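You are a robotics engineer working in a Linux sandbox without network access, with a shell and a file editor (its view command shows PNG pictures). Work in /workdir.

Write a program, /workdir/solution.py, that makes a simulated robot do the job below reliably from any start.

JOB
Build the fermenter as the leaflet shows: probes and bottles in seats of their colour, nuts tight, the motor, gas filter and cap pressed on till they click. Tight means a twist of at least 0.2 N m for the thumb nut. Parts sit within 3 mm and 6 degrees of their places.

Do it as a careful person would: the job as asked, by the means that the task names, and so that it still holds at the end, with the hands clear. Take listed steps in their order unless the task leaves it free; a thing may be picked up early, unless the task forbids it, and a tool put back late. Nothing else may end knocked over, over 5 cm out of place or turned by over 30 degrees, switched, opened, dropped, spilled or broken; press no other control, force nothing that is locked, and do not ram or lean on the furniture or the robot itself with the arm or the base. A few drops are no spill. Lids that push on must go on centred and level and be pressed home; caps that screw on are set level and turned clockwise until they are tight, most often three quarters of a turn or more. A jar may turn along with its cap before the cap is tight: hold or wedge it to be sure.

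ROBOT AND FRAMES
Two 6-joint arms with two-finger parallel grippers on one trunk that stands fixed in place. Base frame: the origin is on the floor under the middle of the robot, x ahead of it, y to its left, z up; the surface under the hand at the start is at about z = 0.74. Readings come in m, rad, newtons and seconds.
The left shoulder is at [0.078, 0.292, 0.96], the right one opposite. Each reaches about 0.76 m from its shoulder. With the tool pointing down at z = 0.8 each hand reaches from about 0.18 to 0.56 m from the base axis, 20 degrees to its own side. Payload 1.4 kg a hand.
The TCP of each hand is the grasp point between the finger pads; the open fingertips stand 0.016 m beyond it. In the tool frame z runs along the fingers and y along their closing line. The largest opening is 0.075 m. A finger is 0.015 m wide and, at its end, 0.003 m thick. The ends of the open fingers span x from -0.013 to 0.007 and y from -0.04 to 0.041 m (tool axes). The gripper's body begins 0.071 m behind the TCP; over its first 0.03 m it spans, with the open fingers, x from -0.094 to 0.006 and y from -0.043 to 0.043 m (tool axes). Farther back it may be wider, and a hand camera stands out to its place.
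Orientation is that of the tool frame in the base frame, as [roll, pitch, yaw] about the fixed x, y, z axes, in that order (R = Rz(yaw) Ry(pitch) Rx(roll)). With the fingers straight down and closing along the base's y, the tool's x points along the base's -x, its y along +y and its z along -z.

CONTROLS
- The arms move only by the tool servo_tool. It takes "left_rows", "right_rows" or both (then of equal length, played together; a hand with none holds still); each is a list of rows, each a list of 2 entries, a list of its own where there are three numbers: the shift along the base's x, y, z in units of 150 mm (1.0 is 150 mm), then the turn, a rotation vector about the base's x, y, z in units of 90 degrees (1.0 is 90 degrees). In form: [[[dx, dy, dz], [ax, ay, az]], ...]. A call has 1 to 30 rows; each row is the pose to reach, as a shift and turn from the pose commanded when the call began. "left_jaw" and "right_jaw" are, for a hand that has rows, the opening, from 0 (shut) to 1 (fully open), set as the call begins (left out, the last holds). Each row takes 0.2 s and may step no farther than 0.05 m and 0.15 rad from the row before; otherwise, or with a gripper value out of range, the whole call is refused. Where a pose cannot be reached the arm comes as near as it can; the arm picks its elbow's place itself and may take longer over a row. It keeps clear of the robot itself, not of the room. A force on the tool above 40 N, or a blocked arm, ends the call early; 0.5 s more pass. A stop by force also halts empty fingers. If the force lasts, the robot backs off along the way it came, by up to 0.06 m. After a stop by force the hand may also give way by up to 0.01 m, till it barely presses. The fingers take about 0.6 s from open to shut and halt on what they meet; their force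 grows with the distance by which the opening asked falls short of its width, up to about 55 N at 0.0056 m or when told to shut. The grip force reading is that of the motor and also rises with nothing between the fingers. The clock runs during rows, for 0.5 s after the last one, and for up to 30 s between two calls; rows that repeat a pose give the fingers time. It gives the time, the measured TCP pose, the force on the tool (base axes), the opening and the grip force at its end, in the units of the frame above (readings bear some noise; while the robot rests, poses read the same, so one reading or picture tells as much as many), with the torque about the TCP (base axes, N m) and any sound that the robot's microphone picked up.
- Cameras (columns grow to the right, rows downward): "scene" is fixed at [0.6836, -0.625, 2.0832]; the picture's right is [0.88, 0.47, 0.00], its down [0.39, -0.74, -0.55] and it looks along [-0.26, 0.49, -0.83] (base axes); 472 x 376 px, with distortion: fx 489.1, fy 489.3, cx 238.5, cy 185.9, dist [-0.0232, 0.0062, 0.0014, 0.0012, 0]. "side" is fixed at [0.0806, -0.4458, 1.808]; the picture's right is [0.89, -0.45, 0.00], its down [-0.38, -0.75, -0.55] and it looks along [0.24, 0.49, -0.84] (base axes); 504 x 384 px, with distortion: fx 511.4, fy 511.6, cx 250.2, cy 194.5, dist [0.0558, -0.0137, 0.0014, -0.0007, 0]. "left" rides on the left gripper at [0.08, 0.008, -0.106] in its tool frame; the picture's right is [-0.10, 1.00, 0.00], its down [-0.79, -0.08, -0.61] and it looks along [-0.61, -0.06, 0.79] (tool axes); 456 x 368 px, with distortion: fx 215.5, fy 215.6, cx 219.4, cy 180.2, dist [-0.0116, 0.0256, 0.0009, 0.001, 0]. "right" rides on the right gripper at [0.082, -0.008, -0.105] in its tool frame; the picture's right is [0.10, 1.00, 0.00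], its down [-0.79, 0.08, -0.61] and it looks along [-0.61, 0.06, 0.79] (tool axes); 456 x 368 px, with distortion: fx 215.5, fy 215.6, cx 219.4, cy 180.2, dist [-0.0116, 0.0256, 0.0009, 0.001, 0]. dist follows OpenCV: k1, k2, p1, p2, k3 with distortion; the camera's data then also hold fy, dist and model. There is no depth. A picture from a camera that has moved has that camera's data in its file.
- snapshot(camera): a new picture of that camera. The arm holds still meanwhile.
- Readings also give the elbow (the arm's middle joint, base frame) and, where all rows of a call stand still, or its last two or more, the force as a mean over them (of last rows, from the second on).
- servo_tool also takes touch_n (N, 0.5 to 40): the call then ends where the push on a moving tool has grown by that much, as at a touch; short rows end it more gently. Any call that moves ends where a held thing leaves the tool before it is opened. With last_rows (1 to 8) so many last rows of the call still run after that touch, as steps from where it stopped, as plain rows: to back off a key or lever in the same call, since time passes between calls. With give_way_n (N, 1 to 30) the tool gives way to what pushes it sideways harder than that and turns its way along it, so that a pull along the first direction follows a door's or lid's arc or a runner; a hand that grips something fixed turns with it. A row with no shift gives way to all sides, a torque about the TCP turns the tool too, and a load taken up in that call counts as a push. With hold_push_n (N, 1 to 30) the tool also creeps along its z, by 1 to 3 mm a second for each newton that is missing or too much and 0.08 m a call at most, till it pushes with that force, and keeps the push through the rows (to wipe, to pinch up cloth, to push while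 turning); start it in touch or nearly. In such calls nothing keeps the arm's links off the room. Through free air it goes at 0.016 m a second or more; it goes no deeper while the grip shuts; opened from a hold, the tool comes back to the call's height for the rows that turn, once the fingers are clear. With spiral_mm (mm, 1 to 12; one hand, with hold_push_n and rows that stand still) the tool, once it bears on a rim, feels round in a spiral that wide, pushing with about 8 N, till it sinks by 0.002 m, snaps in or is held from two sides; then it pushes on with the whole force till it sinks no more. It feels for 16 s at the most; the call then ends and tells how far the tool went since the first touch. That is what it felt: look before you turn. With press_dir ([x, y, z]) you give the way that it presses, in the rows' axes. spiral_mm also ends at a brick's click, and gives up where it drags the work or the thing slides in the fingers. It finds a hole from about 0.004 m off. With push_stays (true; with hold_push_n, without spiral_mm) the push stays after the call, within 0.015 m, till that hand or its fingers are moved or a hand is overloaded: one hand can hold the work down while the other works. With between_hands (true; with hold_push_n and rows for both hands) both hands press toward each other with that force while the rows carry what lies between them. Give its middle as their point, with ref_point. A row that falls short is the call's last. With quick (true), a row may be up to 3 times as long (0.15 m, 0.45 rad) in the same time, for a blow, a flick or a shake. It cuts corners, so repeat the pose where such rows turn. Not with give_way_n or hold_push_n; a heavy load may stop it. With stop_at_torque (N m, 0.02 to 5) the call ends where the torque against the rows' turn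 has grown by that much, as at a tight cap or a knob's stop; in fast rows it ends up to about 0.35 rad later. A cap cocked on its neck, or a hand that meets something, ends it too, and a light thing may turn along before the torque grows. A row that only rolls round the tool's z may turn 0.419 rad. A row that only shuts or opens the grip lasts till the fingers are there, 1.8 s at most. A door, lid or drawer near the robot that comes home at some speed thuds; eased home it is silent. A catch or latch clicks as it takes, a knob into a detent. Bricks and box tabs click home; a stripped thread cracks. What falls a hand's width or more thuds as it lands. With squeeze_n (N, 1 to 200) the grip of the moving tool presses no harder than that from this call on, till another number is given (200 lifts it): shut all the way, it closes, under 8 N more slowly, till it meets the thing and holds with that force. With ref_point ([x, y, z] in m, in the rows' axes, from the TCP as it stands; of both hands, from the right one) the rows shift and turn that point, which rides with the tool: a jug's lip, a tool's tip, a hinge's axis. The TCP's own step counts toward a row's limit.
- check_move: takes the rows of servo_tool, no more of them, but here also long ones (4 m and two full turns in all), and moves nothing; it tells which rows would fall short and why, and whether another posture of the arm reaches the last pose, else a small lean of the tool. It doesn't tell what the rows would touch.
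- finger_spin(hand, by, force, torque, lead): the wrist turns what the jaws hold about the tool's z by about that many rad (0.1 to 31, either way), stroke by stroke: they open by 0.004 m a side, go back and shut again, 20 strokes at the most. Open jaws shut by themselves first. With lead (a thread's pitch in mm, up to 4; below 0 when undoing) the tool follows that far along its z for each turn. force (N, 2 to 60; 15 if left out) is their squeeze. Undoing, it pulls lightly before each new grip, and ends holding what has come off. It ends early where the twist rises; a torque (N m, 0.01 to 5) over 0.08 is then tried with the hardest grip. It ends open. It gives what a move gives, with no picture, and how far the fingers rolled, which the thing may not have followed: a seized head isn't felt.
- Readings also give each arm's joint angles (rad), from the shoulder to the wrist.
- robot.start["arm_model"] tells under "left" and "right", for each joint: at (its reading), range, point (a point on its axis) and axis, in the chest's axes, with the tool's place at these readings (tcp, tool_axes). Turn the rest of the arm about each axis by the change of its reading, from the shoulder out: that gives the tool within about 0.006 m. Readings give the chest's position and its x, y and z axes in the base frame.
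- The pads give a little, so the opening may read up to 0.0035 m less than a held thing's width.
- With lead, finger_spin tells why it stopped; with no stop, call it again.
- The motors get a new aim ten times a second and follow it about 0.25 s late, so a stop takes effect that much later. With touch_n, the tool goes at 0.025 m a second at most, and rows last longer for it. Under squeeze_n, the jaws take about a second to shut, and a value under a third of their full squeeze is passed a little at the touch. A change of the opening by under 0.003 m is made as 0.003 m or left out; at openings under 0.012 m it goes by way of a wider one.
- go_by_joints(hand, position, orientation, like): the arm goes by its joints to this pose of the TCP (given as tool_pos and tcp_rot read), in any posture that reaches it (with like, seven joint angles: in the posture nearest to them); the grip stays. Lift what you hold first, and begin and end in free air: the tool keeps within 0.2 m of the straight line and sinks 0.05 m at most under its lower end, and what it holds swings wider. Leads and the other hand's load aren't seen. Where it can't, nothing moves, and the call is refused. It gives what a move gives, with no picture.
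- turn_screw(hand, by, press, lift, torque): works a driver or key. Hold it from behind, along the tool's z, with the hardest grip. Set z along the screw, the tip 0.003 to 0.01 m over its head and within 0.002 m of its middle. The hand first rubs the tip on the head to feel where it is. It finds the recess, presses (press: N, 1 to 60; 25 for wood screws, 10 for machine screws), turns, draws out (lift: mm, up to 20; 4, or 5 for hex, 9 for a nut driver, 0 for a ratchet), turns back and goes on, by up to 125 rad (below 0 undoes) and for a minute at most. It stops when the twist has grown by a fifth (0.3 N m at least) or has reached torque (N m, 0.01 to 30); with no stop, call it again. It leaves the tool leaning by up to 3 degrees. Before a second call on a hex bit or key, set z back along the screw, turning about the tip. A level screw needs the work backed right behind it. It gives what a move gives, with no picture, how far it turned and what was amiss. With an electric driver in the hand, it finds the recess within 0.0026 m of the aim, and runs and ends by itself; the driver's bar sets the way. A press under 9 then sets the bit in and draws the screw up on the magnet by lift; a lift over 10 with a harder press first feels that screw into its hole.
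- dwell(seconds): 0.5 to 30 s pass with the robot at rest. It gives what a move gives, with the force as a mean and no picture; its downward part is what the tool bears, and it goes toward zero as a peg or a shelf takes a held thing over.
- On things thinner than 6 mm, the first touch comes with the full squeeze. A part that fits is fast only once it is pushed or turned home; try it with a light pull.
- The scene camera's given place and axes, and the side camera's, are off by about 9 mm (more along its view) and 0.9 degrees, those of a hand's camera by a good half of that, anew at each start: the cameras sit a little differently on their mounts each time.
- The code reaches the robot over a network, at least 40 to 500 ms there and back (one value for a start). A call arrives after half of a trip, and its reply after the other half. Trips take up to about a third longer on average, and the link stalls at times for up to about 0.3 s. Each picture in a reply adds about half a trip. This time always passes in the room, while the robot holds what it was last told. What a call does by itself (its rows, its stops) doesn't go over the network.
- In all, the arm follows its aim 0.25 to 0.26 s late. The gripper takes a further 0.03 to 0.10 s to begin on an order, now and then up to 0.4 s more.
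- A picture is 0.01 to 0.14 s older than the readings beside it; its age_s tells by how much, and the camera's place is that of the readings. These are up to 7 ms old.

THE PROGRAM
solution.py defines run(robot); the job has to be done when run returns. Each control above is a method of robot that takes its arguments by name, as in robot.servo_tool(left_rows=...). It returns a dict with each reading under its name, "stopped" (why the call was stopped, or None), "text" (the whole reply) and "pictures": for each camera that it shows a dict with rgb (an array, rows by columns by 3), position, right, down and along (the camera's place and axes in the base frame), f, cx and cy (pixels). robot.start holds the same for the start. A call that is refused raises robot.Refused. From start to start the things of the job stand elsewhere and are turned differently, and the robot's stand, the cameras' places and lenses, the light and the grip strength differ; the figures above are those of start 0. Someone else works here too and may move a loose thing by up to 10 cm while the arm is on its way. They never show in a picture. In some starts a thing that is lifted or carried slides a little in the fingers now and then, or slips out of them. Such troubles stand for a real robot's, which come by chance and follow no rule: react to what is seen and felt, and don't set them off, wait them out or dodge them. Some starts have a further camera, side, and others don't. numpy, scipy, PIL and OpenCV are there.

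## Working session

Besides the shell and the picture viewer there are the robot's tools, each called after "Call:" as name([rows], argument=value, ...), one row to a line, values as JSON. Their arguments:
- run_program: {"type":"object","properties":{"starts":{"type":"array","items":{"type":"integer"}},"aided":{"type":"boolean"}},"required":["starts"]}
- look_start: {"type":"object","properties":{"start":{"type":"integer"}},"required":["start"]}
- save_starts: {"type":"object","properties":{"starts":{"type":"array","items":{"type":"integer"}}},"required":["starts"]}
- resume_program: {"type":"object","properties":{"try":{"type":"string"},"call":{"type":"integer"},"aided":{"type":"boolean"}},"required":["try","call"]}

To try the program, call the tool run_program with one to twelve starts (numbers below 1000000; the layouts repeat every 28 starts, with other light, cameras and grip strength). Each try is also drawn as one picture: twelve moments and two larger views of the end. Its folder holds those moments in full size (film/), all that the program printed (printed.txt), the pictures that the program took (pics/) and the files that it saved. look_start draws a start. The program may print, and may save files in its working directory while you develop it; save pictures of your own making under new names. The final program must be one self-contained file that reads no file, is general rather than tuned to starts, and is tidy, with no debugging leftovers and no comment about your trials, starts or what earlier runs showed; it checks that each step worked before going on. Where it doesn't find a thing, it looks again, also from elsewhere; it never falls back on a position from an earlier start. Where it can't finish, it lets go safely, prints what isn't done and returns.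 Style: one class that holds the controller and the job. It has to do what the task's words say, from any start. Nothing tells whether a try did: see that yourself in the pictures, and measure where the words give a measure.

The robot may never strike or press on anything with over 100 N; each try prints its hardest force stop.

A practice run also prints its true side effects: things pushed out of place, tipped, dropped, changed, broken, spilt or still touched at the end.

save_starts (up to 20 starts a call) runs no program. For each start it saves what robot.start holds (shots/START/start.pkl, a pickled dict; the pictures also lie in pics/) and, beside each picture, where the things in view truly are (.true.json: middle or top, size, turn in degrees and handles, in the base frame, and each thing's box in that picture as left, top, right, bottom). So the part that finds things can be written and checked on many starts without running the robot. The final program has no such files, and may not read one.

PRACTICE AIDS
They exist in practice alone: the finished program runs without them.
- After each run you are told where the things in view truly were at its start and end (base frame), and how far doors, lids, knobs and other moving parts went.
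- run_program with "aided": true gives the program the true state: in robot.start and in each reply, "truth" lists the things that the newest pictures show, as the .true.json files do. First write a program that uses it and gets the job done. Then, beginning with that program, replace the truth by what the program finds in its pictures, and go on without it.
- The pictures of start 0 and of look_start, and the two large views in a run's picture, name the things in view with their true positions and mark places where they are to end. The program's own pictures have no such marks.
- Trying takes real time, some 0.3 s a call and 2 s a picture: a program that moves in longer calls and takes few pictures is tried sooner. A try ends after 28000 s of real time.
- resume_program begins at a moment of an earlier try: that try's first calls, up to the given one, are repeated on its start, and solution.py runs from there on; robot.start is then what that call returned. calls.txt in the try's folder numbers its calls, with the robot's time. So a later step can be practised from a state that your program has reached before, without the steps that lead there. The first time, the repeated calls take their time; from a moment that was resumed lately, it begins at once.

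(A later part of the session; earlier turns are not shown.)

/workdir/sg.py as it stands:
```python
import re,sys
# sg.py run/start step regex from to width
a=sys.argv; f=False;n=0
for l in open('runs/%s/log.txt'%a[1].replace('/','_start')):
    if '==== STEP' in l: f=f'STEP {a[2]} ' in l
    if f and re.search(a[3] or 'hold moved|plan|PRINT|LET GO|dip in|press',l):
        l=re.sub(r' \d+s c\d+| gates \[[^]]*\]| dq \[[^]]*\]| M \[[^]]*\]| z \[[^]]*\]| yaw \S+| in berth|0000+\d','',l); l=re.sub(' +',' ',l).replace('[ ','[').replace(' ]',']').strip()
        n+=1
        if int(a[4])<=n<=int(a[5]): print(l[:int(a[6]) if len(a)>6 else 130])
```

```bash
cd /workdir; cat dev.py dev2.py cfg.py; cat mk.sh; cat ed.py; cat vs.py
```

```text
# ================= development wrapper
import pickle, time, traceback, sys, os
np.set_printoptions(precision=1, suppress=True, linewidth=200)
cv2.setNumThreads(1)
TRUE={'vessel':'culture vessel','cage':'baffle cage','ring':'sealing ring','head':'fermenter head','nut':'thumb nut','stirrer':'stirrer','green tube':'green gas tube','black tube':'black sampling tube','blue probe':'blue acidity probe','yellow probe':'yellow temperature probe','motor':'stirrer motor','condenser':'red condenser','filter':'gas filter','acid bottle':'acid bottle','alkali bottle':'alkali bottle','vial':'inoculum vial'}
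D=Record(calls=0,pics=0,t=0,fits=[],log=None,last=None,reply=None,depth=0)
def say(*a):
    print(f'[{D.calls} p{D.pics} {D.t:.0f}s c{time.process_time():.0f}]'+' '*D.depth,*a,file=D.log,flush=True)
class Spy:
    def __init__(s,r): s.r=r; s.start=r.start; s.Refused=r.Refused
    def __getattr__(s,n):
        def f(**k):
            D.calls+=1
            try: o=getattr(s.r,n)(**k)
            except s.Refused as e: say('REFUSED',n,e); raise
            D.t=o.get('time_s',D.t)
            if D.t>TMAX: say('TIME OUT'); raise SystemExit
            if n=='snapshot': D.pics+=1; D.last=o
            else:
                D.reply=o
                odd=[(x,o[x]) for x in o if not x.startswith(('left_','right_','chest','left joints allow','right joints allow')) and x not in('text','time_s','pictures','truth','stops so far') and o[x] is not None]
                if odd: say('REPLY',str(odd)[:300])
                pickle.dump((D.calls,n,k,{x:v for x,v in o.items() if x not in('pictures','text')}),D.cf); D.cf.flush()
            return o
        return f
def patch(name):
    def deco(g):
        old=getattr(Builder,name,None)
        if old: setattr(Builder,name,lambda s,*a,**k:g(old,s,*a,**k))
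    return deco
@patch('observe')
def _(old,s,arm,view,thing,*a,**k):
    f0=frame_of(thing); c0=view.camera; sp=s.spread_in_view(arm,thing,f0)[1]
    fit=old(s,arm,view,thing,*a,**k); D.fits.append(dict(name=thing.name,i=s.things.index(thing),f0=f0,c0=c0,spread=sp,play=thing.play,fit=fit)); return fit
@patch('look')
def _(old,s,arm,*a,**k):
    D.fits=[]
    try: return old(s,arm,*a,**k)
    finally:
        p=dict(D.last['pictures'][arm.name]); p['rgb']=cv2.imencode('.png',np.asarray(p['rgb'],np.uint8))[1]
        pickle.dump(dict(n=D.pics,call=D.calls,arm=arm.name,pic=p,camera=frame_of(arm.camera),tool=frame_of(arm.tool),opening=arm.opening,joints=arm.joints,held=arm.held and s.things.index(arm.held),things=[(t.name,frame_of(t),t.known) for t in s.things],fits=D.fits,truth=D.last.get('truth')),D.lf); D.lf.flush()
        say('look',arm.name[0],' '.join(f"{f['name'][:6]}:{f['fit'].support:.2f}/{f['fit'].evidence:.0f}/{getattr(f['fit'],'shift',0):.1f}" for f in D.fits if f['fit'].evidence))
@patch('weigh')
def _(old,s,thing,*a):
    r=old(s,thing,*a); r.w=r.score; D.w.append(r); return r
@patch('locate')
def _(old,s,thing,*a,**k):
    D.w=[]; r=old(s,thing,*a,**k); c=apply(frame_of(thing),(0,0,thing.shape.height/2))
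    e=[c-np.array(t['centre']) for t in D.truth if t['name']==TRUE.get(thing.name)]
    say('locate',thing.name,r,*[f'{x.score:.2f}({x.w:.2f})@{x.frame[0,3]*1e3:.0f},{x.frame[1,3]*1e3:.0f},t{np.arccos(x.frame[2,2].clip(-1,1))/DEG:.0f}' for x in sorted(D.w,key=lambda x:-x.score)[:3]],'err',min(e,key=length)*1e3 if e and r else ''); return r
def dump(s,name):
    d=dict(s.__dict__); d.pop('robot'); d['views']=[]; pickle.dump((d,D.calls,D.pics),open(name,'wb'))
#DEV2
def run(robot):
    D.log=open('log.txt','w'); D.lf=open('looks.pkl','wb'); D.cf=open('calls.pkl','wb')
    st=int(os.getcwd().split('start')[-1].split('_')[0]); D.start=st; sys.path.append('/workdir'); from lay import truth; D.truth=truth(st%28)
    D.B=np.array([t for t in D.truth if 'yellow' in t['name']][0]['centre'])+(-.10025,.24835,-.09)
    try:
        if robot.start.get('time_s',1)>0.5:
            s=Builder.__new__(Builder); d,D.calls,D.pics=pickle.load(open(open('/workdir/resume.txt').read().strip(),'rb')); s.__dict__.update(d); s.robot=Spy(robot)
            for t,p in zip(s.parts,LEAFLET): t.part=p
            for t in s.things: t.shape=SHAPES[t.name]
            resumed(s)
        else:
            s=Builder(Spy(robot)); s.build()
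    except SystemExit: pass
    except Exception: say('EXC',traceback.format_exc())
    import resource; say('END mem',resource.getrusage(0).ru_maxrss//1000)
def tr(s,thing):
    T=[t for t in (D.last.get('truth') or []) if t['name']==TRUE.get(thing.name)]
    if not T: return ''
    c=apply(frame_of(thing),(0,0,thing.shape.height/2)); t=min(T,key=lambda t:length(c-t['centre']))
    return f"TRUE {(np.array(t['handles'][0] if thing.name=='head' and 0 else t['centre'])-D.B)*1e3} z {np.array(t['foot_top_z'])*1e3-740} tilt {t['tilt']} yaw {t['yaw']} est {apply(inverse(frame_of(s.base)),c)*1e3}"
def att(T): z=T[:3,2]; return f'{T[:3,3]*1e3} tilt {np.arccos(-z[2])/DEG:.0f} hd {np.arctan2(-T[0,1],T[1,1])/DEG:.0f}'
def six(T): return f'{T[:3,3]*1e3}{rotation_vector(T)*1e3}'
def arm_state(a): return f'op {a.opening*1e3:.1f} F {np.array(D.reply[a.name+"_ft_force"])} M {a.moment}'
@patch('prepare')
def _(old,s,*a):
    r=old(s,*a)
    for a in s.arms: say(a.name,'off',a.offsets*1e3,'stand',(apply(a.stand.local,a.chain.points[0])-a.chain.points[0])*1e3,rotation_vector(a.stand.local)*1e3,'flange',six(a.flange.local),'drag',a.drag.ravel())
    say('base',six(frame_of(s.base)),'rack',s.rack.local[:3,3]*1e3,'leaflet',six(s.leaflet.local)); return r
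@patch('assemble')
def _(old,s):
    dump(s,'stateA.pkl'); say('==== ASSEMBLE')
    if STOP==0: raise SystemExit
    if before(s): return
    old(s); say('==== ALL DONE'); after(s)
@patch('persist')
def _(old,s,thing,action,*a):
    if action.__name__!='fit': return old(s,thing,action,*a)
    if thing.done: return
    i=s.parts.index(thing); dump(s,f'state{i}.pkl'); say('==== STEP',i,thing.name)
    if i>=STOP: raise SystemExit
    D.t0=D.t
    try: return old(s,thing,action,*a)
    except (RuntimeError,TimeoutError) as e:
        say('PRINT GAVE UP',thing.name)
        if i<4: raise SystemExit
        D.t0=1e9; s.retire()
@patch('carry')
def _(old,s,thing,m,*a):
    say('plan',thing.name,m.arm.name,f'cost {m.cost:.1f}','held' if m.arm.held else att(frame_of(thing)@m.hold),m.opening,'home' if m.berth.home else frame_of(m.berth)[:3,3]*1e3); return old(s,thing,m,*a)
@patch('turn')
def _(old,s,arm,tools,opening=None,**k):
    r=old(s,arm,tools,opening,**k)
    if not opening: say(' turned',opening,apply(frame_of(arm.tool)-tools[-1],PINCH)*1e3,f'q6 {arm.joints[5]:.3f}',(arm.aim-arm.joints)*1e3,arm_state(arm),D.reply[arm.name+'_finger_force'])
    return r
@patch('screw')
def _(old,s,nut,*a):
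    say('screw',s.parts.index(nut),a); r=old(s,nut,*a); say('SCREWED',r,s.place_in(s.home_berth(nut),nut)*1e3,tr(s,nut),'| head',tr(s,s.parts[3])); return r
@patch('recover')
def _(old,s,thing,*a):
    r=old(s,thing,*a); say('RECOVERED',thing.known,tr(s,thing)); return r
def print(*a,**k):
    import builtins
    if 'file' not in k: say('PRINT',*a)
    else: builtins.print(*a,**k)
@patch('slide')
def _(old,s,arm,goal,*a,**k):
    r=old(s,arm,goal,*a,**k); say(' slide err',(frame_of(arm.tool)-goal)[:3,3]*1e3,arm_state(arm)); return r
@patch('cross')
def _(old,s,arm,goal,*a,**k):
    r=old(s,arm,goal,*a,**k); say(' cross',arm.name[0],att(goal),'err',(frame_of(arm.tool)-goal)[:3,3]*1e3); return r
@patch('steer')
def _(old,s,arm,miss,*a,**k):
    m=miss(frame_of(arm.tool)); c=D.calls; r=old(s,arm,miss,*a,**k); say(' steer',m*1e3,'->',miss(frame_of(arm.tool))*1e3,D.calls-c); return r
@patch('set_jaws')
def _(old,s,arm,*a,**k):
    r=old(s,arm,*a,**k); say(' jaws',a[:1],arm_state(arm),D.reply[arm.name+'_finger_force']); return r
@patch('bring')
def _(old,s,arm,berth,*a): D.berth=berth; return old(s,arm,berth,*a)
def inb(s,t): P=inverse(frame_of(D.berth))@frame_of(t); return f'in berth {P[:3,3]*1e3} axis {P[:2,2]*1e3}'
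@patch('dip')
def _(old,s,arm,*a):
    q=arm.joints; r=old(s,arm,*a); say(' dip',*((inb(s,arm.held),'gates',np.array([e for _,e in D.berth.gates])*1e3) if arm.held else ()),f'want {a[1]*1e3:.1f}','dq',(arm.joints-q)*1e3,arm_state(arm)); return r
@patch('press')
def _(old,s,arm,*a):
    r=old(s,arm,*a); say(' press',a,s.clicked,inb(s,arm.held) if arm.held else '',arm_state(arm)); return r
@patch('check_hold')
def _(old,s,arm,*a):
    t=arm.held; l=t.local; r=old(s,arm,*a); say(' hold moved',six(pose(-PINCH)@t.local@inverse(l)@pose(PINCH)),tr(s,t)); return r
@patch('let_go')
def _(old,s,arm,*a):
    t=arm.held; r=old(s,arm,*a); say(' LET GO',t.name,t.seen,inb(s,t),tr(s,t)); return r
def resumed(s): s.assemble()
@patch('plan_fishing')
def _(old,s,nut):
    f=old(s,nut); say('FISH',f and (f.probe.name,f.move.arm.name,round(f.move.cost),round(f.cost),(frame_of(f.end)-frame_of(nut))[:2,3]*1e3)); return f
@patch('search')
def _(old,s,t):
    say('SEARCH',t.name)
    if D.t-getattr(D,'t0',1e9)>500: raise TimeoutError
    r=old(s,t); say('FOUND',t.name,'axis',frame_of(t)[:3,2]*100,tr(s,t)); return r
@patch('inspect')
def _(old,s,t,*a):
    r=old(s,t,*a); say('INSPECTED',t.name,t.seen,t.missed); return r
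STOP=19; TMAX=3800
DROPS={}
def after(s): pass
def before(s): pass
@patch('bring')
def _(old,s,arm,berth,*a):
    D.drop=DROPS.get(D.start,{}).pop(s.parts.index(arm.held),None) if berth.home else None
    return old(s,arm,berth,*a)
D.drop=None
@patch('play')
def _(old,s,arm,aims,*a,**k):
    if D.drop is None or not arm.held: return old(s,arm,aims,*a,**k)
    n=max(int(D.drop*(len(aims)-3)),1); D.drop=None; say('INJECT',arm.held.name,n,len(aims))
    old(s,arm,aims[:n]); old(s,arm,aims[n:n+3],arm.opening+.005); old(s,arm,[arm.aim]*5,0)
    raise RuntimeError('injected slip')
def before(s): globals()['STOP']={1009:3,1014:3,1012:12}.get(D.start,19)
cd /workdir; cat src/*.py > prog.py
if [ "$1" = dev ]; then (echo 'import os; os.environ["OPENBLAS_NUM_THREADS"]="1"'; cat prog.py dev.py dev2.py cfg.py) > solution.py; else cp prog.py solution.py; fi
python -c "import solution"
import re,glob
def find(key):
    r=[p for p in sorted(glob.glob('/workdir/src/*.py')) if key in open(p).read()]
    assert len(r)==1,(key,r); return r[0]
def rep(a,b,n=1):
    p=find(a); s=open(p).read(); assert s.count(a)==n,(a,s.count(a)); open(p,'w').write(s.replace(a,b))
def span(name,ind):
    key=f'\n{ind}def {name}('; p=find(key); s=open(p).read(); a=s.index(key)+1
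    m=re.search(r'\n\n+'+(' {0,4}' if ind else '')+r'\S',s[a:]); b=a+m.start()+1 if m else len(s)
    return p,s,a,b
def put(code,after=None):
    """replace (or insert after) functions"""
    code=code.strip('\n'); ind='    ' if code.startswith(' ') else ''
    for part in re.split(r'\n\n+(?='+ind+'def )',code):
        name=re.match(r'\s*def (\w+)',part).group(1)
        try: p,s,a,b=span(name,ind); s=s[:a]+part+'\n'+s[b:]
        except AssertionError: p,s,a,b=span(after,ind); s=s[:b]+('\n' if ind else '\n\n')+part+'\n'+s[b:]
        open(p,'w').write(s); after=name
def cut(name,ind='    '):
    p,s,a,b=span(name,ind); open(p,'w').write(s[:a].rstrip('\n')+'\n'+s[b:])
from rc import *
from lay import truth
import re
np.set_printoptions(precision=1)
E=[]
for d in sorted(sum((glob.glob(f"runs/{r}_*") for r in sys.argv[1:]),[])):
    try: t=open(d+'/log.txt').read()
    except: continue
    st=int(d.split('start')[1]); B=np.array([x for x in truth(st%28) if 'yellow' in x['name']][0]['centre'])+(-.10025,.24835,-.09)
    s=t.split('plan ring'); 
    if len(s)<2: continue
    s=s[1].split('LET GO')[0].split('PRINT')[0]; n=len([1 for l in s.split('\n') if 'dip in berth' in l and float(re.search(r'want (\S+)',l)[1])>9.5])
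    k=0
    for l in recs(d+'/looks.pkl'):
        k+=l['held']==6
        if k==3:
            T={x['name']:x for x in l['truth'] or []}
            if 'culture vessel' not in T: break
            Bi=inverse(l['things'][1][1]); V=Bi@l['things'][4][1]; R=Bi@l['things'][6][1]; tool=Bi@l['tool']
            tv=(np.array(T['culture vessel']['centre'])-B)*1e3; tv[2]=119.3; ev=apply(V,UP*.105)*1e3-tv
            er=apply(R,UP*.008)*1e3-(np.array(T['sealing ring']['centre'])-B)*1e3
            y=unit(tool[:3,1]*(1,1,0)); M=np.c_[np.cross(UP,y),y,UP]; side=np.sign((R-tool)[:3,3]@y)
            E.append(np.r_[ev@M,er@M]); print(f"{d[5:].replace('_start','/'):9s} n{n:<2d} tilt{np.arccos(-tool[2,2])/DEG:3.0f} side{side:+.0f} vessel",ev@M,(V[:3,2]@M)[:2].round(3)*1e3,'ring',er@M,'diff',(er-ev)@M); break
print(np.mean(E,0),np.std(E,0))
```

```bash
cd /workdir; cat ts.py; python ts.py 028 029 030 031 032 033 035 | tail -32 | cut -c1-200; ls runs | cut -c1-3 | uniq -c | tail -14 | tr '\n' ' '
```

```text
"""number of entry dips for each put"""
import glob,re,sys,collections
R=collections.defaultdict(list)
for d in sorted(sum((glob.glob(f"runs/{r}_*") for r in sys.argv[1:]),[])):
    try: t=open(d+'/log.txt').read()
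    except: continue
    for s in re.split(r'\] plan ',t)[1:]:
        h=s.split('\n')[0]; name=re.match(r'(.*?) (left|right)',h)[1]; s=s.split('LET GO')[0].split('PRINT')[0]
        n=len([1 for l in s.split('\n') if 'dip in berth' in l and float(re.search(r'want (\S+)',l)[1])>9.5 and abs(float(re.search(r'berth \[ *(\S+)',l)[1]))<20])
        if n: R[name+('' if h.endswith('home') else '>')].append((n,d[5:].replace('_start','/')))
for k,v in R.items():
    print(f'{k:15s}',len(v),dict(sorted(collections.Counter(n for n,_ in v).items())),*[f'{d}:{n}' for n,d in v if n>=5+(k=='stirrer')])
vessel          33 {1: 33}
cage            33 {1: 28, 2: 3, 11: 1, 12: 1} 030/147:11 033/185:12
ring            32 {1: 19, 2: 8, 3: 2, 5: 1, 12: 2} 028/123:5 028/127:12 028/127:12
head            10 {1: 8, 2: 2}
nut             34 {1: 13, 2: 20, 3: 1}
stirrer         13 {1: 4, 2: 9}
yellow probe    12 {1: 11, 2: 1}
green tube      13 {1: 12, 2: 1}
black tube      13 {1: 10, 2: 1, 3: 2}
blue probe      13 {1: 11, 6: 1, 9: 1} 028/135:6 035/1012:9
motor           12 {1: 12}
condenser>      2 {1: 2}
condenser       12 {1: 9, 2: 2, 10: 1} 028/129:10
cap             12 {1: 8, 2: 4}
filter          12 {1: 9, 2: 3}
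acid bottle     12 {1: 11, 2: 1}
alkali bottle   12 {1: 10, 2: 2}
vial            12 {1: 11, 2: 1}
blue probe>     2 {1: 2}
yellow probe>   1 {1: 1}
      1 023      12 024       1 025      12 026       1 027      12 028       1 029      12 030       1 031       1 032       6 033      12 034       3 035       1 036 
```

```bash
cd /workdir; grep -n "^def \|^[A-Z_, ]* = " src/b_math.py src/d_vision.py | cut -c1-170
```

```text
src/b_math.py:5:def length(vectors):
src/b_math.py:9:def unit(vectors):
src/b_math.py:13:def wrap(angle):
src/b_math.py:17:def polar(radius, degrees):
src/b_math.py:21:def skew(v):
src/b_math.py:25:def pose(position=(0, 0, 0), turn=(0, 0, 0)):
src/b_math.py:33:def hinge(axis, angles, point=(0, 0, 0)):
src/b_math.py:42:def apply(frame, points):
src/b_math.py:47:def raised(frame, height):
src/b_math.py:51:def is_upright(frame):
src/b_math.py:55:def rotation_vector(frame):
src/b_math.py:59:def adjoint(frame):
src/b_math.py:65:def swing(axis, start, end):
src/b_math.py:70:def frame_of(node):
src/b_math.py:75:def doubt(shift, turn, frame=None):
src/b_math.py:85:JOINTS = [0, 1, 3, 4, 5, 6]
src/b_math.py:86:SHOULDER, ELBOW, WRIST = 1, 2, [3, 4, 5]
src/b_math.py:87:STIFFNESS = np.array([80.0, 80.0, 80.0, 10.0, 10.0, 10.0])
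src/b_math.py:88:FRICTION_LAG = np.array([0.004, 0.0, 0.002, 0.014, 0.015, 0.013])
src/b_math.py:89:LAG_PER_LEVER = np.array([0.0, 0.05, 0.048, 0.0, 0.0, 0.0])
src/b_math.py:90:DROOP_PER_LEVER = np.array([0.0, 0.005, 0.012, 0.0, 0.0, 0.0])
src/b_math.py:91:BACKLASH = np.array([0.0016, 0.0, 0.0, 0.0006, 0.0014, 0.001])
src/b_math.py:92:SAG_PER_LEVER = np.array([0.0, -0.028, 0.004, -0.082, -0.138, 0.0])
src/b_math.py:93:LEAST_BEND = 0.3
src/b_math.py:94:HAND_MIDDLE = (-0.044, 0.0, -0.12)
src/b_math.py:97:def make_chain(model, chest):
src/b_math.py:108:def link_moves(chain, joints):
src/b_math.py:113:def forward(chain, joints):
src/b_math.py:117:def joint_rates(chain, joints, point):
src/b_math.py:126:def backward(chain, tools):
src/b_math.py:150:def joint_room(chain, joints):
src/b_math.py:154:def even_rows(chain, path, stride):
src/d_vision.py:5:CELL, PLAN_CELL = 2 * MM, 3 * MM
src/d_vision.py:6:MAP_CORNER = np.array([-0.1, -0.8])
src/d_vision.py:7:MAP_SIZE = (520, 880)
src/d_vision.py:8:WORK_AREA = (0.15, -0.66), (0.78, 0.84)
src/d_vision.py:9:MARGINS = np.array([0, 2, 4, 8, 16, 28]) * MM
src/d_vision.py:12:def make_shape(lathes=(), blocks=()):
src/d_vision.py:46:def box(x0, x1, y0, y1, z0, z1):
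src/d_vision.py:50:def tube(inner, outer, foot, top, paint, at=(0, 0)):
src/d_vision.py:55:def disc(radius, height, paint, at=(0, 0)):
src/d_vision.py:59:def stack(*levels, at=(0, 0), foot=0):
src/d_vision.py:71:def shape_edges(shape, eye):
src/d_vision.py:90:def cast_shape(shape, eye, rays):
src/d_vision.py:124:def cast(scene, camera, rays):
src/d_vision.py:148:def top_view(shape, frame):
src/d_vision.py:161:def map_cells(points):
src/d_vision.py:165:def heights_at(relief, points):
src/d_vision.py:172:def project(view, points):
src/d_vision.py:176:def pixel_rays(view, pixels):
src/d_vision.py:180:def in_picture(view, pixels, margin=0):
src/d_vision.py:184:def sample(image, pixels):
src/d_vision.py:189:def camera_pose(picture):
src/d_vision.py:194:def make_view(picture):
src/d_vision.py:220:def remoteness(view, shape, frame):
src/d_vision.py:226:def likeness(colour, mean, spread):
src/d_vision.py:230:def visible_edges(view, shape, frame, others):
src/d_vision.py:258:def find_edges(view, edges, reach):
src/d_vision.py:285:def likeliest_move(edges, offsets, merits, spread):
src/d_vision.py:303:def fit_shape(view, shape, frame, spread, others):
src/d_vision.py:328:def likely_places(views, shape, attitude, headings, taken, count):
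src/d_vision.py:361:def paint_plan(views, paint, height, size):
src/d_vision.py:376:def open_table(view, scene):
src/d_vision.py:385:def paint_samples(shape, count):
src/d_vision.py:396:def resemblance(colours, paints):
src/d_vision.py:401:def expect(view, scene):
src/d_vision.py:410:def pixels_showing(view, seen):
src/d_vision.py:417:def cover(view, shape, frame):
src/d_vision.py:428:def stray_poses(views, shape, attitudes, relief, middle, extent, random):
src/d_vision.py:468:def reliefs_of(tops):
src/d_vision.py:480:def visibility(cameras, spots, relief):
```

```bash
cd /workdir; sed -n 12,45p src/d_vision.py; sed -n 124,170p src/d_vision.py; sed -n 220,327p src/d_vision.py; sed -n 468,490p src/d_vision.py; sed -n 70,82p src/b_math.py; sed -n 97,125p src/b_math.py
```

```text
def make_shape(lathes=(), blocks=()):
    """A shape from turned profiles (x, y, [(r, z, paint)]) and convex blocks (corners, paint),
    both in mm, with sample points along its edges."""
    bands, hulls, points, tangents, corners = [], [], [], [], []
    for x, y, profile in lathes:
        centre = np.array([x, y, 0]) * MM
        for (r0, z0, _), (r1, z1, paint) in zip(profile, profile[1:]):
            bands.append((x * MM, y * MM, r0 * MM, z0 * MM, r1 * MM, z1 * MM, PAINT[paint]))
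        for r, z in dict.fromkeys((r, z) for r, z, _ in profile if r > 0):
            count = int(np.sqrt(round(r) + 1) * 9)
            angles = np.arange(count) * 2 * np.pi / count
            ring = np.c_[np.cos(angles), np.sin(angles), 0 * angles] * r * MM
            points.append(centre + ring + UP * z * MM)
            tangents.append(np.cross(UP, ring) * 2 * np.pi / count)
    for vertices, paint in blocks:
        vertices = np.array(vertices, float) * MM
        hull = ConvexHull(vertices)
        hulls.append((np.unique(hull.equations.round(6), axis=0), PAINT[paint]))
        corners.append(vertices)
        creases = sorted(sorted(set(hull.simplices[face]) & set(hull.simplices[other]))
                         for face, others in enumerate(hull.neighbors) for other in others
                         if face < other and hull.equations[face, :3] @ hull.equations[other, :3] < 0.8)
        for a, b in vertices[creases]:
            count = int(length(b - a) / (5.03 * MM)) + 1
            points.append(a + np.outer(np.arange(count) + 0.5, b - a) / count)
            tangents.append(np.tile((b - a) / count, (count, 1)))
    cloud = np.vstack(points + corners)
    centre = (cloud.min(0) + cloud.max(0)) / 2
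    skin = np.vstack([cloud[::4], cloud[::4] * (1, 1, 0)]) if cloud[:, 2].min() > 10 * MM else cloud[::3]
    return Record(bands=np.array(bands).reshape(-1, 7), hulls=hulls, points=np.vstack(points), skin=skin,
                  tangents=np.vstack(tangents), centre=centre, reach=length(cloud - centre).max(),
                  low=cloud.min(0) - MM, high=cloud.max(0) + MM, height=cloud[:, 2].max())


def cast(scene, camera, rays):
    """Depth, paint, normal and owner of what rays (camera axes, z = 1) meet in a scene, which
    is a list of (shape, pose)."""
    eye, rays = camera[:3, 3], rays @ camera[:3, :3].T
    with np.errstate(all="ignore"):
        depth = (TABLE_Z - eye[2]) / rays[:, 2]
        spot = eye[:2] + depth[:, None] * rays[:, :2]
        on_table = (depth > 0) & (abs(spot - (0.5, 0.1)) < (0.36, 0.8)).all(1)
        depth = np.where(on_table, depth, 9.0)
        paint = np.where(on_table, PAINT["table"], PAINT["unknown"])
        normal, owner = np.tile(UP, (len(rays), 1)), np.full(len(rays), -1)
        for index, (shape, frame) in enumerate(scene):
            local_eye, local = (eye - frame[:3, 3]) @ frame[:3, :3], rays @ frame[:3, :3]
            t0, t1 = (shape.low - local_eye) / local, (shape.high - local_eye) / local
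            near = np.flatnonzero(np.minimum(t0, t1).max(1).clip(0) < np.maximum(t0, t1).min(1))
            if len(near):
                t, p, n = cast_shape(shape, local_eye, local[near])
                first = t < depth[near] + np.where(owner[near] < 0, 0.02, 0)
                near = near[first]
                depth[near], paint[near], owner[near] = t[first], p[first], index
                normal[near] = n[first] @ frame[:3, :3].T
    return depth, paint, normal, owner


def top_view(shape, frame):
    """The map cells that a shape covers, with its height and paint in each."""
    corners = apply(frame, box(*np.c_[shape.low, shape.high].ravel()))
    (x0, y0), (x1, y1) = map_cells(corners.min(0)), map_cells(corners.max(0))
    cells = np.mgrid[x0:x1 + 1, y0:y1 + 1].reshape(2, -1).T
    eye = frame[:3, 3] + 30 * UP
    rays = np.c_[(cells * CELL + MAP_CORNER - eye[:2]) / 30, -np.ones(len(cells))]
    with np.errstate(all="ignore"):
        depth, paint, _ = cast_shape(shape, apply(inverse(frame), eye), rays @ frame[:3, :3])
    hit = np.isfinite(depth)
    return cells[hit], eye[2] - depth[hit], paint[hit]


def map_cells(points):
    return np.clip(((points[..., :2] - MAP_CORNER) / CELL + 0.5).astype(int), 0, np.subtract(MAP_SIZE, 1))


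def heights_at(relief, points):
    cells = map_cells(points)
    return relief[cells[..., 0], cells[..., 1]]


# ---------------------------------------------------------------- pictures
def remoteness(view, shape, frame):
    """How far off a shape is, with allowance for its size; infinite outside the picture."""
    x, y, z = middle = apply(inverse(view.camera) @ frame, shape.centre)
    return length(middle) - 2 * shape.reach if max(abs(x), 1.2 * abs(y)) < z + 1.5 * shape.reach else np.inf


def likeness(colour, mean, spread):
    return 1 / (1 + np.square(np.square((colour - mean) / spread).sum(-1) / 9))


def visible_edges(view, shape, frame, others):
    """The edge samples of a shape that show in a view, with the colours expected on their two
    sides and the rates at which a small move of the shape shifts them across the picture."""
    scene = [(shape, frame)] + others
    relative = inverse(view.camera) @ frame
    points, steps = shape_edges(shape, inverse(relative)[:3, 3])
    seen = apply(relative, points)
    pixels = project(view, seen)
    keep = np.flatnonzero(in_picture(view, pixels, 5) & (seen[:, 2] > 0.03))
    keep = keep[cast(scene, view.camera, pixel_rays(view, pixels[keep]))[0] > seen[keep, 2] - 0.7 * MM]
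    along = (project(view, apply(relative, points[keep] + 0.01 * steps[keep])) - pixels[keep]) * 100
    across = unit(along[:, ::-1] * (1, -1))
    beside = pixel_rays(view, np.vstack([pixels[keep] - 0.8 * across, pixels[keep] + 0.8 * across]))
    depth, paint, normal, owner = (np.stack(np.split(both, 2)) for both in cast(scene, view.camera, beside))
    good = (paint[0] != paint[1]) | (abs(normal[0, :, 2] - normal[1, :, 2]) > 0.6)
    good &= (depth.min(0) > seen[keep, 2] - 12 * MM) & (np.choose(depth.argmin(0), owner) == 0)
    good &= (paint != PAINT["void"]).all(0)
    keep, across, paint = keep[good], across[good], paint[:, good]
    colours = PAINT_SIDE[paint] + (PAINT_TOP[paint] - PAINT_SIDE[paint]) * normal[:, good, 2:]
    spreads = PAINT_SPREAD[paint]
    contrast = length((colours[1] - colours[0]) / np.hypot(*spreads))
    scaled = across * view.focal / seen[keep, 2:]
    gradient = np.c_[scaled, -(scaled * seen[keep, :2]).sum(1) / seen[keep, 2]] @ relative[:3, :3]
    return Record(pixels=pixels[keep], across=across, colours=colours, spreads=spreads,
                  weight=np.minimum(length(along[good]) / 4, 1) * np.clip(contrast / 2.5, 0.3, 1),
                  rates=np.c_[gradient, np.cross(points[keep], gradient)])


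def find_edges(view, edges, reach):
    """For each edge sample, the offsets and merits of the three likeliest edges within reach."""
    offsets = np.arange(-reach - 2, reach + 2.1, 0.5)
    spots = edges.pixels[:, None] + offsets[:, None] * edges.across[:, None]
    aside = edges.across[:, None, ::-1] * (0.7, -0.7)
    rgb = sample(view.rgb, spots + aside) + sample(view.rgb, spots - aside)
    colour = sample(view.colour, spots)
    brightest = colour[:, 2 * reach - 2:2 * reach + 11, 0].max(1)
    shade = min(np.median(brightest - edges.colours[..., 0].max(0)), 0)
    rise = rgb[:, 2:] - rgb[:, :-2]
    slope = np.sqrt(np.square(rise @ (0.3, 0.59, 0.11)) + 0.15 * np.square(rise).sum(-1))
    slope = slope[:, :-2] + 2 * slope[:, 1:-1] + slope[:, 2:]
    before, here, after = slope[:, 1:-3], slope[:, 2:-2], slope[:, 3:-1]
    peak = (here > before) & (here >= after)
    place = offsets[4:-4] + 0.25 * peak * (after - before) / np.maximum(2 * here - before - after, 1e-9)
    means, spreads = edges.colours[:, :, None] + (0.7 * shade, 0, 0), edges.spreads[:, :, None]
    step = means[1] - means[0]
    axis = step / np.square(spreads).sum(0)
    contrast = ((colour[:, 7:-1] - colour[:, 1:-7]) * axis).sum(-1) / ((step * axis).sum(-1) + 1e-6)
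    match = 0.15 + likeness(colour[:, :-8], means[0], spreads[0])
    match *= 0.15 + likeness(colour[:, 8:], means[1], spreads[1])
    sharp = here / (rgb[:, 4:-4].mean(-1) + 0.3)
    merit = peak * np.clip(contrast * 2, 0, 1) * np.minimum(match, 1) * np.clip((sharp - 0.04) / 0.12, 0, 1)
    best = np.argsort(-merit * np.exp(-0.5 * (offsets[4:-4] / reach) ** 2), 1)[:, :3]
    return np.take_along_axis(place, best, 1), np.take_along_axis(merit, best, 1)


def likeliest_move(edges, offsets, merits, spread):
    """The move of a shape, out of a shrinking cloud of random ones, that meets the most edges."""
    random = np.random.default_rng(0)
    some = random.permutation(len(offsets))[:200]
    rates, offsets, merits = edges.rates[some], offsets[some].T, (merits * edges.weight[:, None])[some].T
    values, vectors = np.linalg.eigh(spread)
    root = vectors * np.sqrt(values.clip(0))
    best, cloud = np.zeros((1, 6)), np.eye(6)
    for count in (600, 250, 250, 150, 150, 150):
        draws = np.vstack([np.zeros(6), best[0], random.multivariate_normal(best.mean(0), cloud, count)])
        shifts = draws @ (rates @ root).T
        tolerance = 0.8 + 0.4 * shifts.std(0).mean()
        scores = (merits / (1 + ((offsets - shifts[:, None]) / tolerance) ** 2)).max(1).sum(1)
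        best = draws[np.argsort(0.004 * np.square(draws).sum(1) - scores / edges.weight[some].sum())[:15]]
        cloud = 1.3 * np.cov(best.T) + 0.05 * cloud
    return root @ best[0]


def fit_shape(view, shape, frame, spread, others):
    """Fits a shape, whose pose is unsure by a covariance, to a view. Gives what the view says about
    the move (information, pull), how much edge should show (evidence) and the share that does."""
    move, unsure = np.zeros(6), spread
    for _ in range(4):
        edges = visible_edges(view, shape, frame @ pose(move[:3], move[3:]), others)
        if edges.weight.sum() < 3:
            return Record(move=move, evidence=0.0, support=0.0)
        rates, rows = edges.rates, np.arange(len(edges.rates))
        blur = np.sqrt(np.percentile((rates @ unsure * rates).sum(1), 90))
        offsets, merits = find_edges(view, edges, int(np.clip(2.5 * blur + 2, 3, 32)))
        step = likeliest_move(edges, offsets, merits, unsure) if blur > 1.5 else np.zeros(6)
        for tolerance in np.array([1.8, 1.2, 0.9, 0.9]) * max(1, blur / 5):
            chances = merits * np.exp(-0.5 * ((offsets - (rates @ step)[:, None]) / tolerance) ** 2)
            trust = chances.max(1) * edges.weight
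            weighted = rates.T * trust / (0.6 * tolerance) ** 2
            information, pull = weighted @ rates, weighted @ (offsets[rows, chances.argmax(1)] + rates @ move)
            step = np.linalg.solve(np.eye(6) + spread @ information, spread @ pull) - move
        move, unsure = move + step, unsure * 0.12
        if blur < 5 and abs(rates @ step).max() < 2:
            break
    return Record(move=move, information=information, pull=pull, evidence=edges.weight.sum(),
                  support=trust.sum() / edges.weight.sum(), shift=np.sqrt(np.mean((rates @ move) ** 2)))


def reliefs_of(tops):
    """Height maps of top views, widened by each of the margins."""
    relief = np.full(MAP_SIZE, TABLE_Z, np.float32)
    for cells, heights, _ in tops:
        np.maximum.at(relief, tuple(cells.T), heights.astype(np.float32))
    layers = [relief]
    for radius in np.rint(np.diff(MARGINS) / CELL).astype(int):
        brush = np.hypot(*np.mgrid[-radius:radius + 1, -radius:radius + 1]) < radius + 0.3
        layers.append(cv2.dilate(layers[-1], brush.astype(np.uint8)))
    return cv2.merge(layers)


def visibility(cameras, spots, relief):
    """How well each spot shows, past the hand and over a relief, from each pose of a hand camera."""
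    sights = cameras[:, None, :3, 3] - spots
    x, y, z = np.moveaxis(-sights @ cameras[:, :3, :3], -1, 0)
    shown = (abs(x) < 0.92 * z) & (y < -0.2 * z) & (y > -0.76 * z)
    which, spot = np.nonzero(shown)
    slopes = sights[which, spot] / sights[which, spot, 2:]
    for height in (0.02, 0.04, 0.06, 0.08, 0.095, 0.105, 0.13, 0.17):
        points = spots[spot] + height * slopes
        shown[which, spot] &= heights_at(relief, points) < points[:, 2]
    return shown * np.clip((0.62 - length(sights)) / 0.22, 0, 1)
def frame_of(node):
    """The pose in the base frame of a node, which has a parent node and a local pose."""
    return np.eye(4) if node is None else frame_of(node.parent) @ node.local


def doubt(shift, turn, frame=None):
    """The covariance of a pose that is unsure by so many mm and mrad about a frame within it."""
    spread = np.diag(np.r_[np.ones(3) * shift, np.ones(3) * turn] * 1e-3)
    if frame is not None:
        spread = adjoint(frame) @ spread
    return spread @ spread.T


def make_chain(model, chest):
    points = np.array(model["point"])[JOINTS] + chest
    axes = unit(np.array(model["axis"])[JOINTS])
    at, (low, high) = np.array(model["at"])[JOINTS], np.array(model["range"])[JOINTS].T
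    tool = pose(np.add(model["tcp"], chest), Rotation.from_matrix(np.transpose(model["tool_axes"])).as_matrix())
    wrist = points[5] + axes[5] * ((points[4] - points[5]) @ axes[5])
    bend = swing(axes[1], points[2] - points[1], points[3] - points[2])
    low[ELBOW] = at[ELBOW] - bend + LEAST_BEND
    return Record(points=points, axes=axes, at=at, low=low + 0.01, high=high - 0.01, tool=tool, wrist=wrist, bend=bend)


def link_moves(chain, joints):
    turns = (hinge(chain.axes[k], joints[..., k] - chain.at[k], chain.points[k]) for k in range(6))
    return list(itertools.accumulate(turns, np.matmul))


def forward(chain, joints):
    return link_moves(chain, joints)[-1] @ chain.tool


def joint_rates(chain, joints, point):
    """For each joint, how a turn of it shifts a point of the tool and turns the tool."""
    moves = link_moves(chain, joints)
    spot = apply(moves[-1] @ chain.tool, point)
    axes = np.stack([move[..., :3, :3] @ axis for move, axis in zip(moves, chain.axes)], -2)
    levers = np.stack([spot - apply(move, centre) for move, centre in zip(moves, chain.points)], -2)
    return np.concatenate([np.cross(axes, levers), axes], -1)
```

```bash
cd /workdir; python sg.py 028/129 13 "plan|dip in|hold|PRINT" 0 45 175; python sg.py 028/135 11 "plan|PRINT" 0 10 150; python sg.py 030/147 1 "plan|PRINT" 0 10 150;  python sg.py 033/185 1 "plan|PRINT" 0 10 150
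```

```text
[658 p113] plan condenser right cost 15.3 [529.1 -276.7 939.2] tilt 55 hd 0 0.0183 home
[669 p116] hold moved [2.6 -0.2 -4.2][5.6 -67.5 -8.1] TRUE [102.3 -382.3 185.] tilt 0 est [101.6 -383.7 184.8]
[671 p117] hold moved [-0.3 0. 0.7][0.2 14. 0.] TRUE [37.3 -4.3 199.] tilt 7 est [37. -2.8 198.6]
[674 p118] hold moved [-0.1 0. 0.2][0.1 4.9 -0.1] TRUE [37.3 0.7 201.] tilt 7 est [36.9 1.8 200.5]
[679 p118] dip [0.1 0.2 22.9] axis [38.2 22.1] want 13.1 op 10.5 F [-2.8 -2.5 0.8]
[681 p118] dip [0.6 -1.3 30.5] axis [5.9 7.8] want 4.8 op 10.5 F [-1. -2.5 -1.3]
[684 p119] hold moved [-0.1 0. 0.2][0.4 3.9 -0.5] TRUE [38.2 1.6 204.] tilt 5 est [37.8 2.1 203.1]
[687 p119] dip [0.5 0.4 23.] axis [18.9 14.7] want 14.4 op 10.5 F [-1.3 -1. 0.6]
[689 p119] dip [0.4 -1. 31.6] axis [7.9 2.8] want 2.8 op 10.5 F [-1.9 -1.2 -0.1]
[698 p119] dip [-1. 0.2 22.9] axis [21.3 8.1] want 15.5 op 10.5 F [-1.7 -1.1 -0.6]
[700 p119] dip [0.7 -1.7 31.1] axis [4.6 5.8] want 4.7 op 10.5 F [-0.8 -1.6 -0.2]
[702 p120] hold moved [-0.1 0. 0.2][-0. 2.6 0.1] TRUE [38.2 -0.3 205.] tilt 4 est [38.5 0.9 204.]
[706 p120] dip [0.1 -0.6 23.] axis [17.6 14.] want 15.3 op 10.5 F [-1.7 -1.8 0.]
[708 p120] dip [1.1 -0.4 34.6] axis [2.9 -2.6] want 6.2 op 10.5 F [-0.4 -0.2 -0.1]
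[709 p120] dip [1.3 -0.4 30.9] axis [7.1 1.7] want 5.3 op 10.5 F [-2.3 -1.3 -1.1]
[712 p120] dip [0.8 0.9 22.7] axis [16.8 6.3] want 14.8 op 10.5 F [0.1 -1. -0.2]
[716 p120] dip [-1.1 -0.4 22.8] axis [18.4 9.] want 14.5 op 10.5 F [-2. -2.3 0.5]
[718 p120] dip [-0.1 -2.5 32.8] axis [6.2 6.7] want 6.1 op 10.5 F [-0.8 -0.2 -0.2]
[719 p120] dip [0. -2.8 32.6] axis [6.1 7.7] want 3.5 op 10.5 F [-1.3 -0.9 -0.2]
[722 p121] hold moved [-0.1 0. 0.1][0. 2.4 0.] TRUE [39.2 0.7 207.] tilt 4 est [39.2 1.6 206.6]
[731 p121] dip [1.5 -0. 21.8] axis [15.2 13.4] want 18.3 op 10.5 F [-0.8 -0.7 0.6]
[733 p121] dip [-0.1 -1.2 35.9] axis [0.4 -2.] want 7.2 op 10.5 F [-0.1 -0.2 0.5]
[734 p121] dip [-0.2 -1.3 35.6] axis [1. -1.5] want 6.6 op 10.5 F [-0.1 -0.1 1.4]
[739 p121] dip [0.2 1.5 21.9] axis [15. 6.] want 20.5 op 10.5 F [-2.1 -2.7 -0.1]
[741 p121] dip [0.9 -0.5 34.3] axis [3.6 6.8] want 6.1 op 10.5 F [-1.1 -1.5 -0.2]
[742 p121] dip [0.9 -0.5 32.3] axis [5.8 9.] want 5.0 op 10.5 F [-1.9 -2.1 -0.6]
[751 p121] dip [-0.4 -1.4 23.] axis [19.9 21.8] want 15.4 op 10.5 F [-1.3 -0.4 1.3]
[753 p121] dip [0.2 -2.8 31.9] axis [5.6 8.9] want 5.2 op 10.5 F [-2.1 -2.7 -0.7]
[756 p122] hold moved [-0. 0. 0.1][-0.1 1. 0.2] TRUE [39.2 1.6 207.] tilt 4 est [38.8 2.2 205.7]
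[757 p122] dip [1.8 0.5 20.4] axis [14.8 12.4] want 17.3 op 10.5 F [-1.5 -2.4 -0.1]
[553 p101] plan blue probe right cost 12.3 [480.8 -279.9 888.4] tilt 50 hd -15 0.0356 home
[100 p36] plan cage left cost 5.7 [675.5 619.6 829.4] tilt 55 hd 30 0.0235 home
[239 p44] PRINT cage: it would not go in
[269 p57] PRINT cage: what looked like it is something else
[280 p62] PRINT cage: what looked like it is something else
[296 p69] PRINT cage: what looked like it is something else
[307 p74] PRINT cage: what looked like it is something else
[310 p75] PRINT GAVE UP cage
[70 p24] plan cage left cost 4.8 [682.7 468.2 827.5] tilt 45 hd 15 0.0235 home
[82 p26] PRINT cage: it rolls between the fingers
[85 p27] plan cage left cost 5.0 [679.8 467.4 827.] tilt 45 hd 0 0.0235 home
[140 p35] PRINT cage: it would not go in
[150 p38] plan cage left cost 0.7 [569. 207.9 830.4] tilt 15 hd -59 0.0235 home
[191 p46] PRINT cage: the fingers do not feel it around them
```

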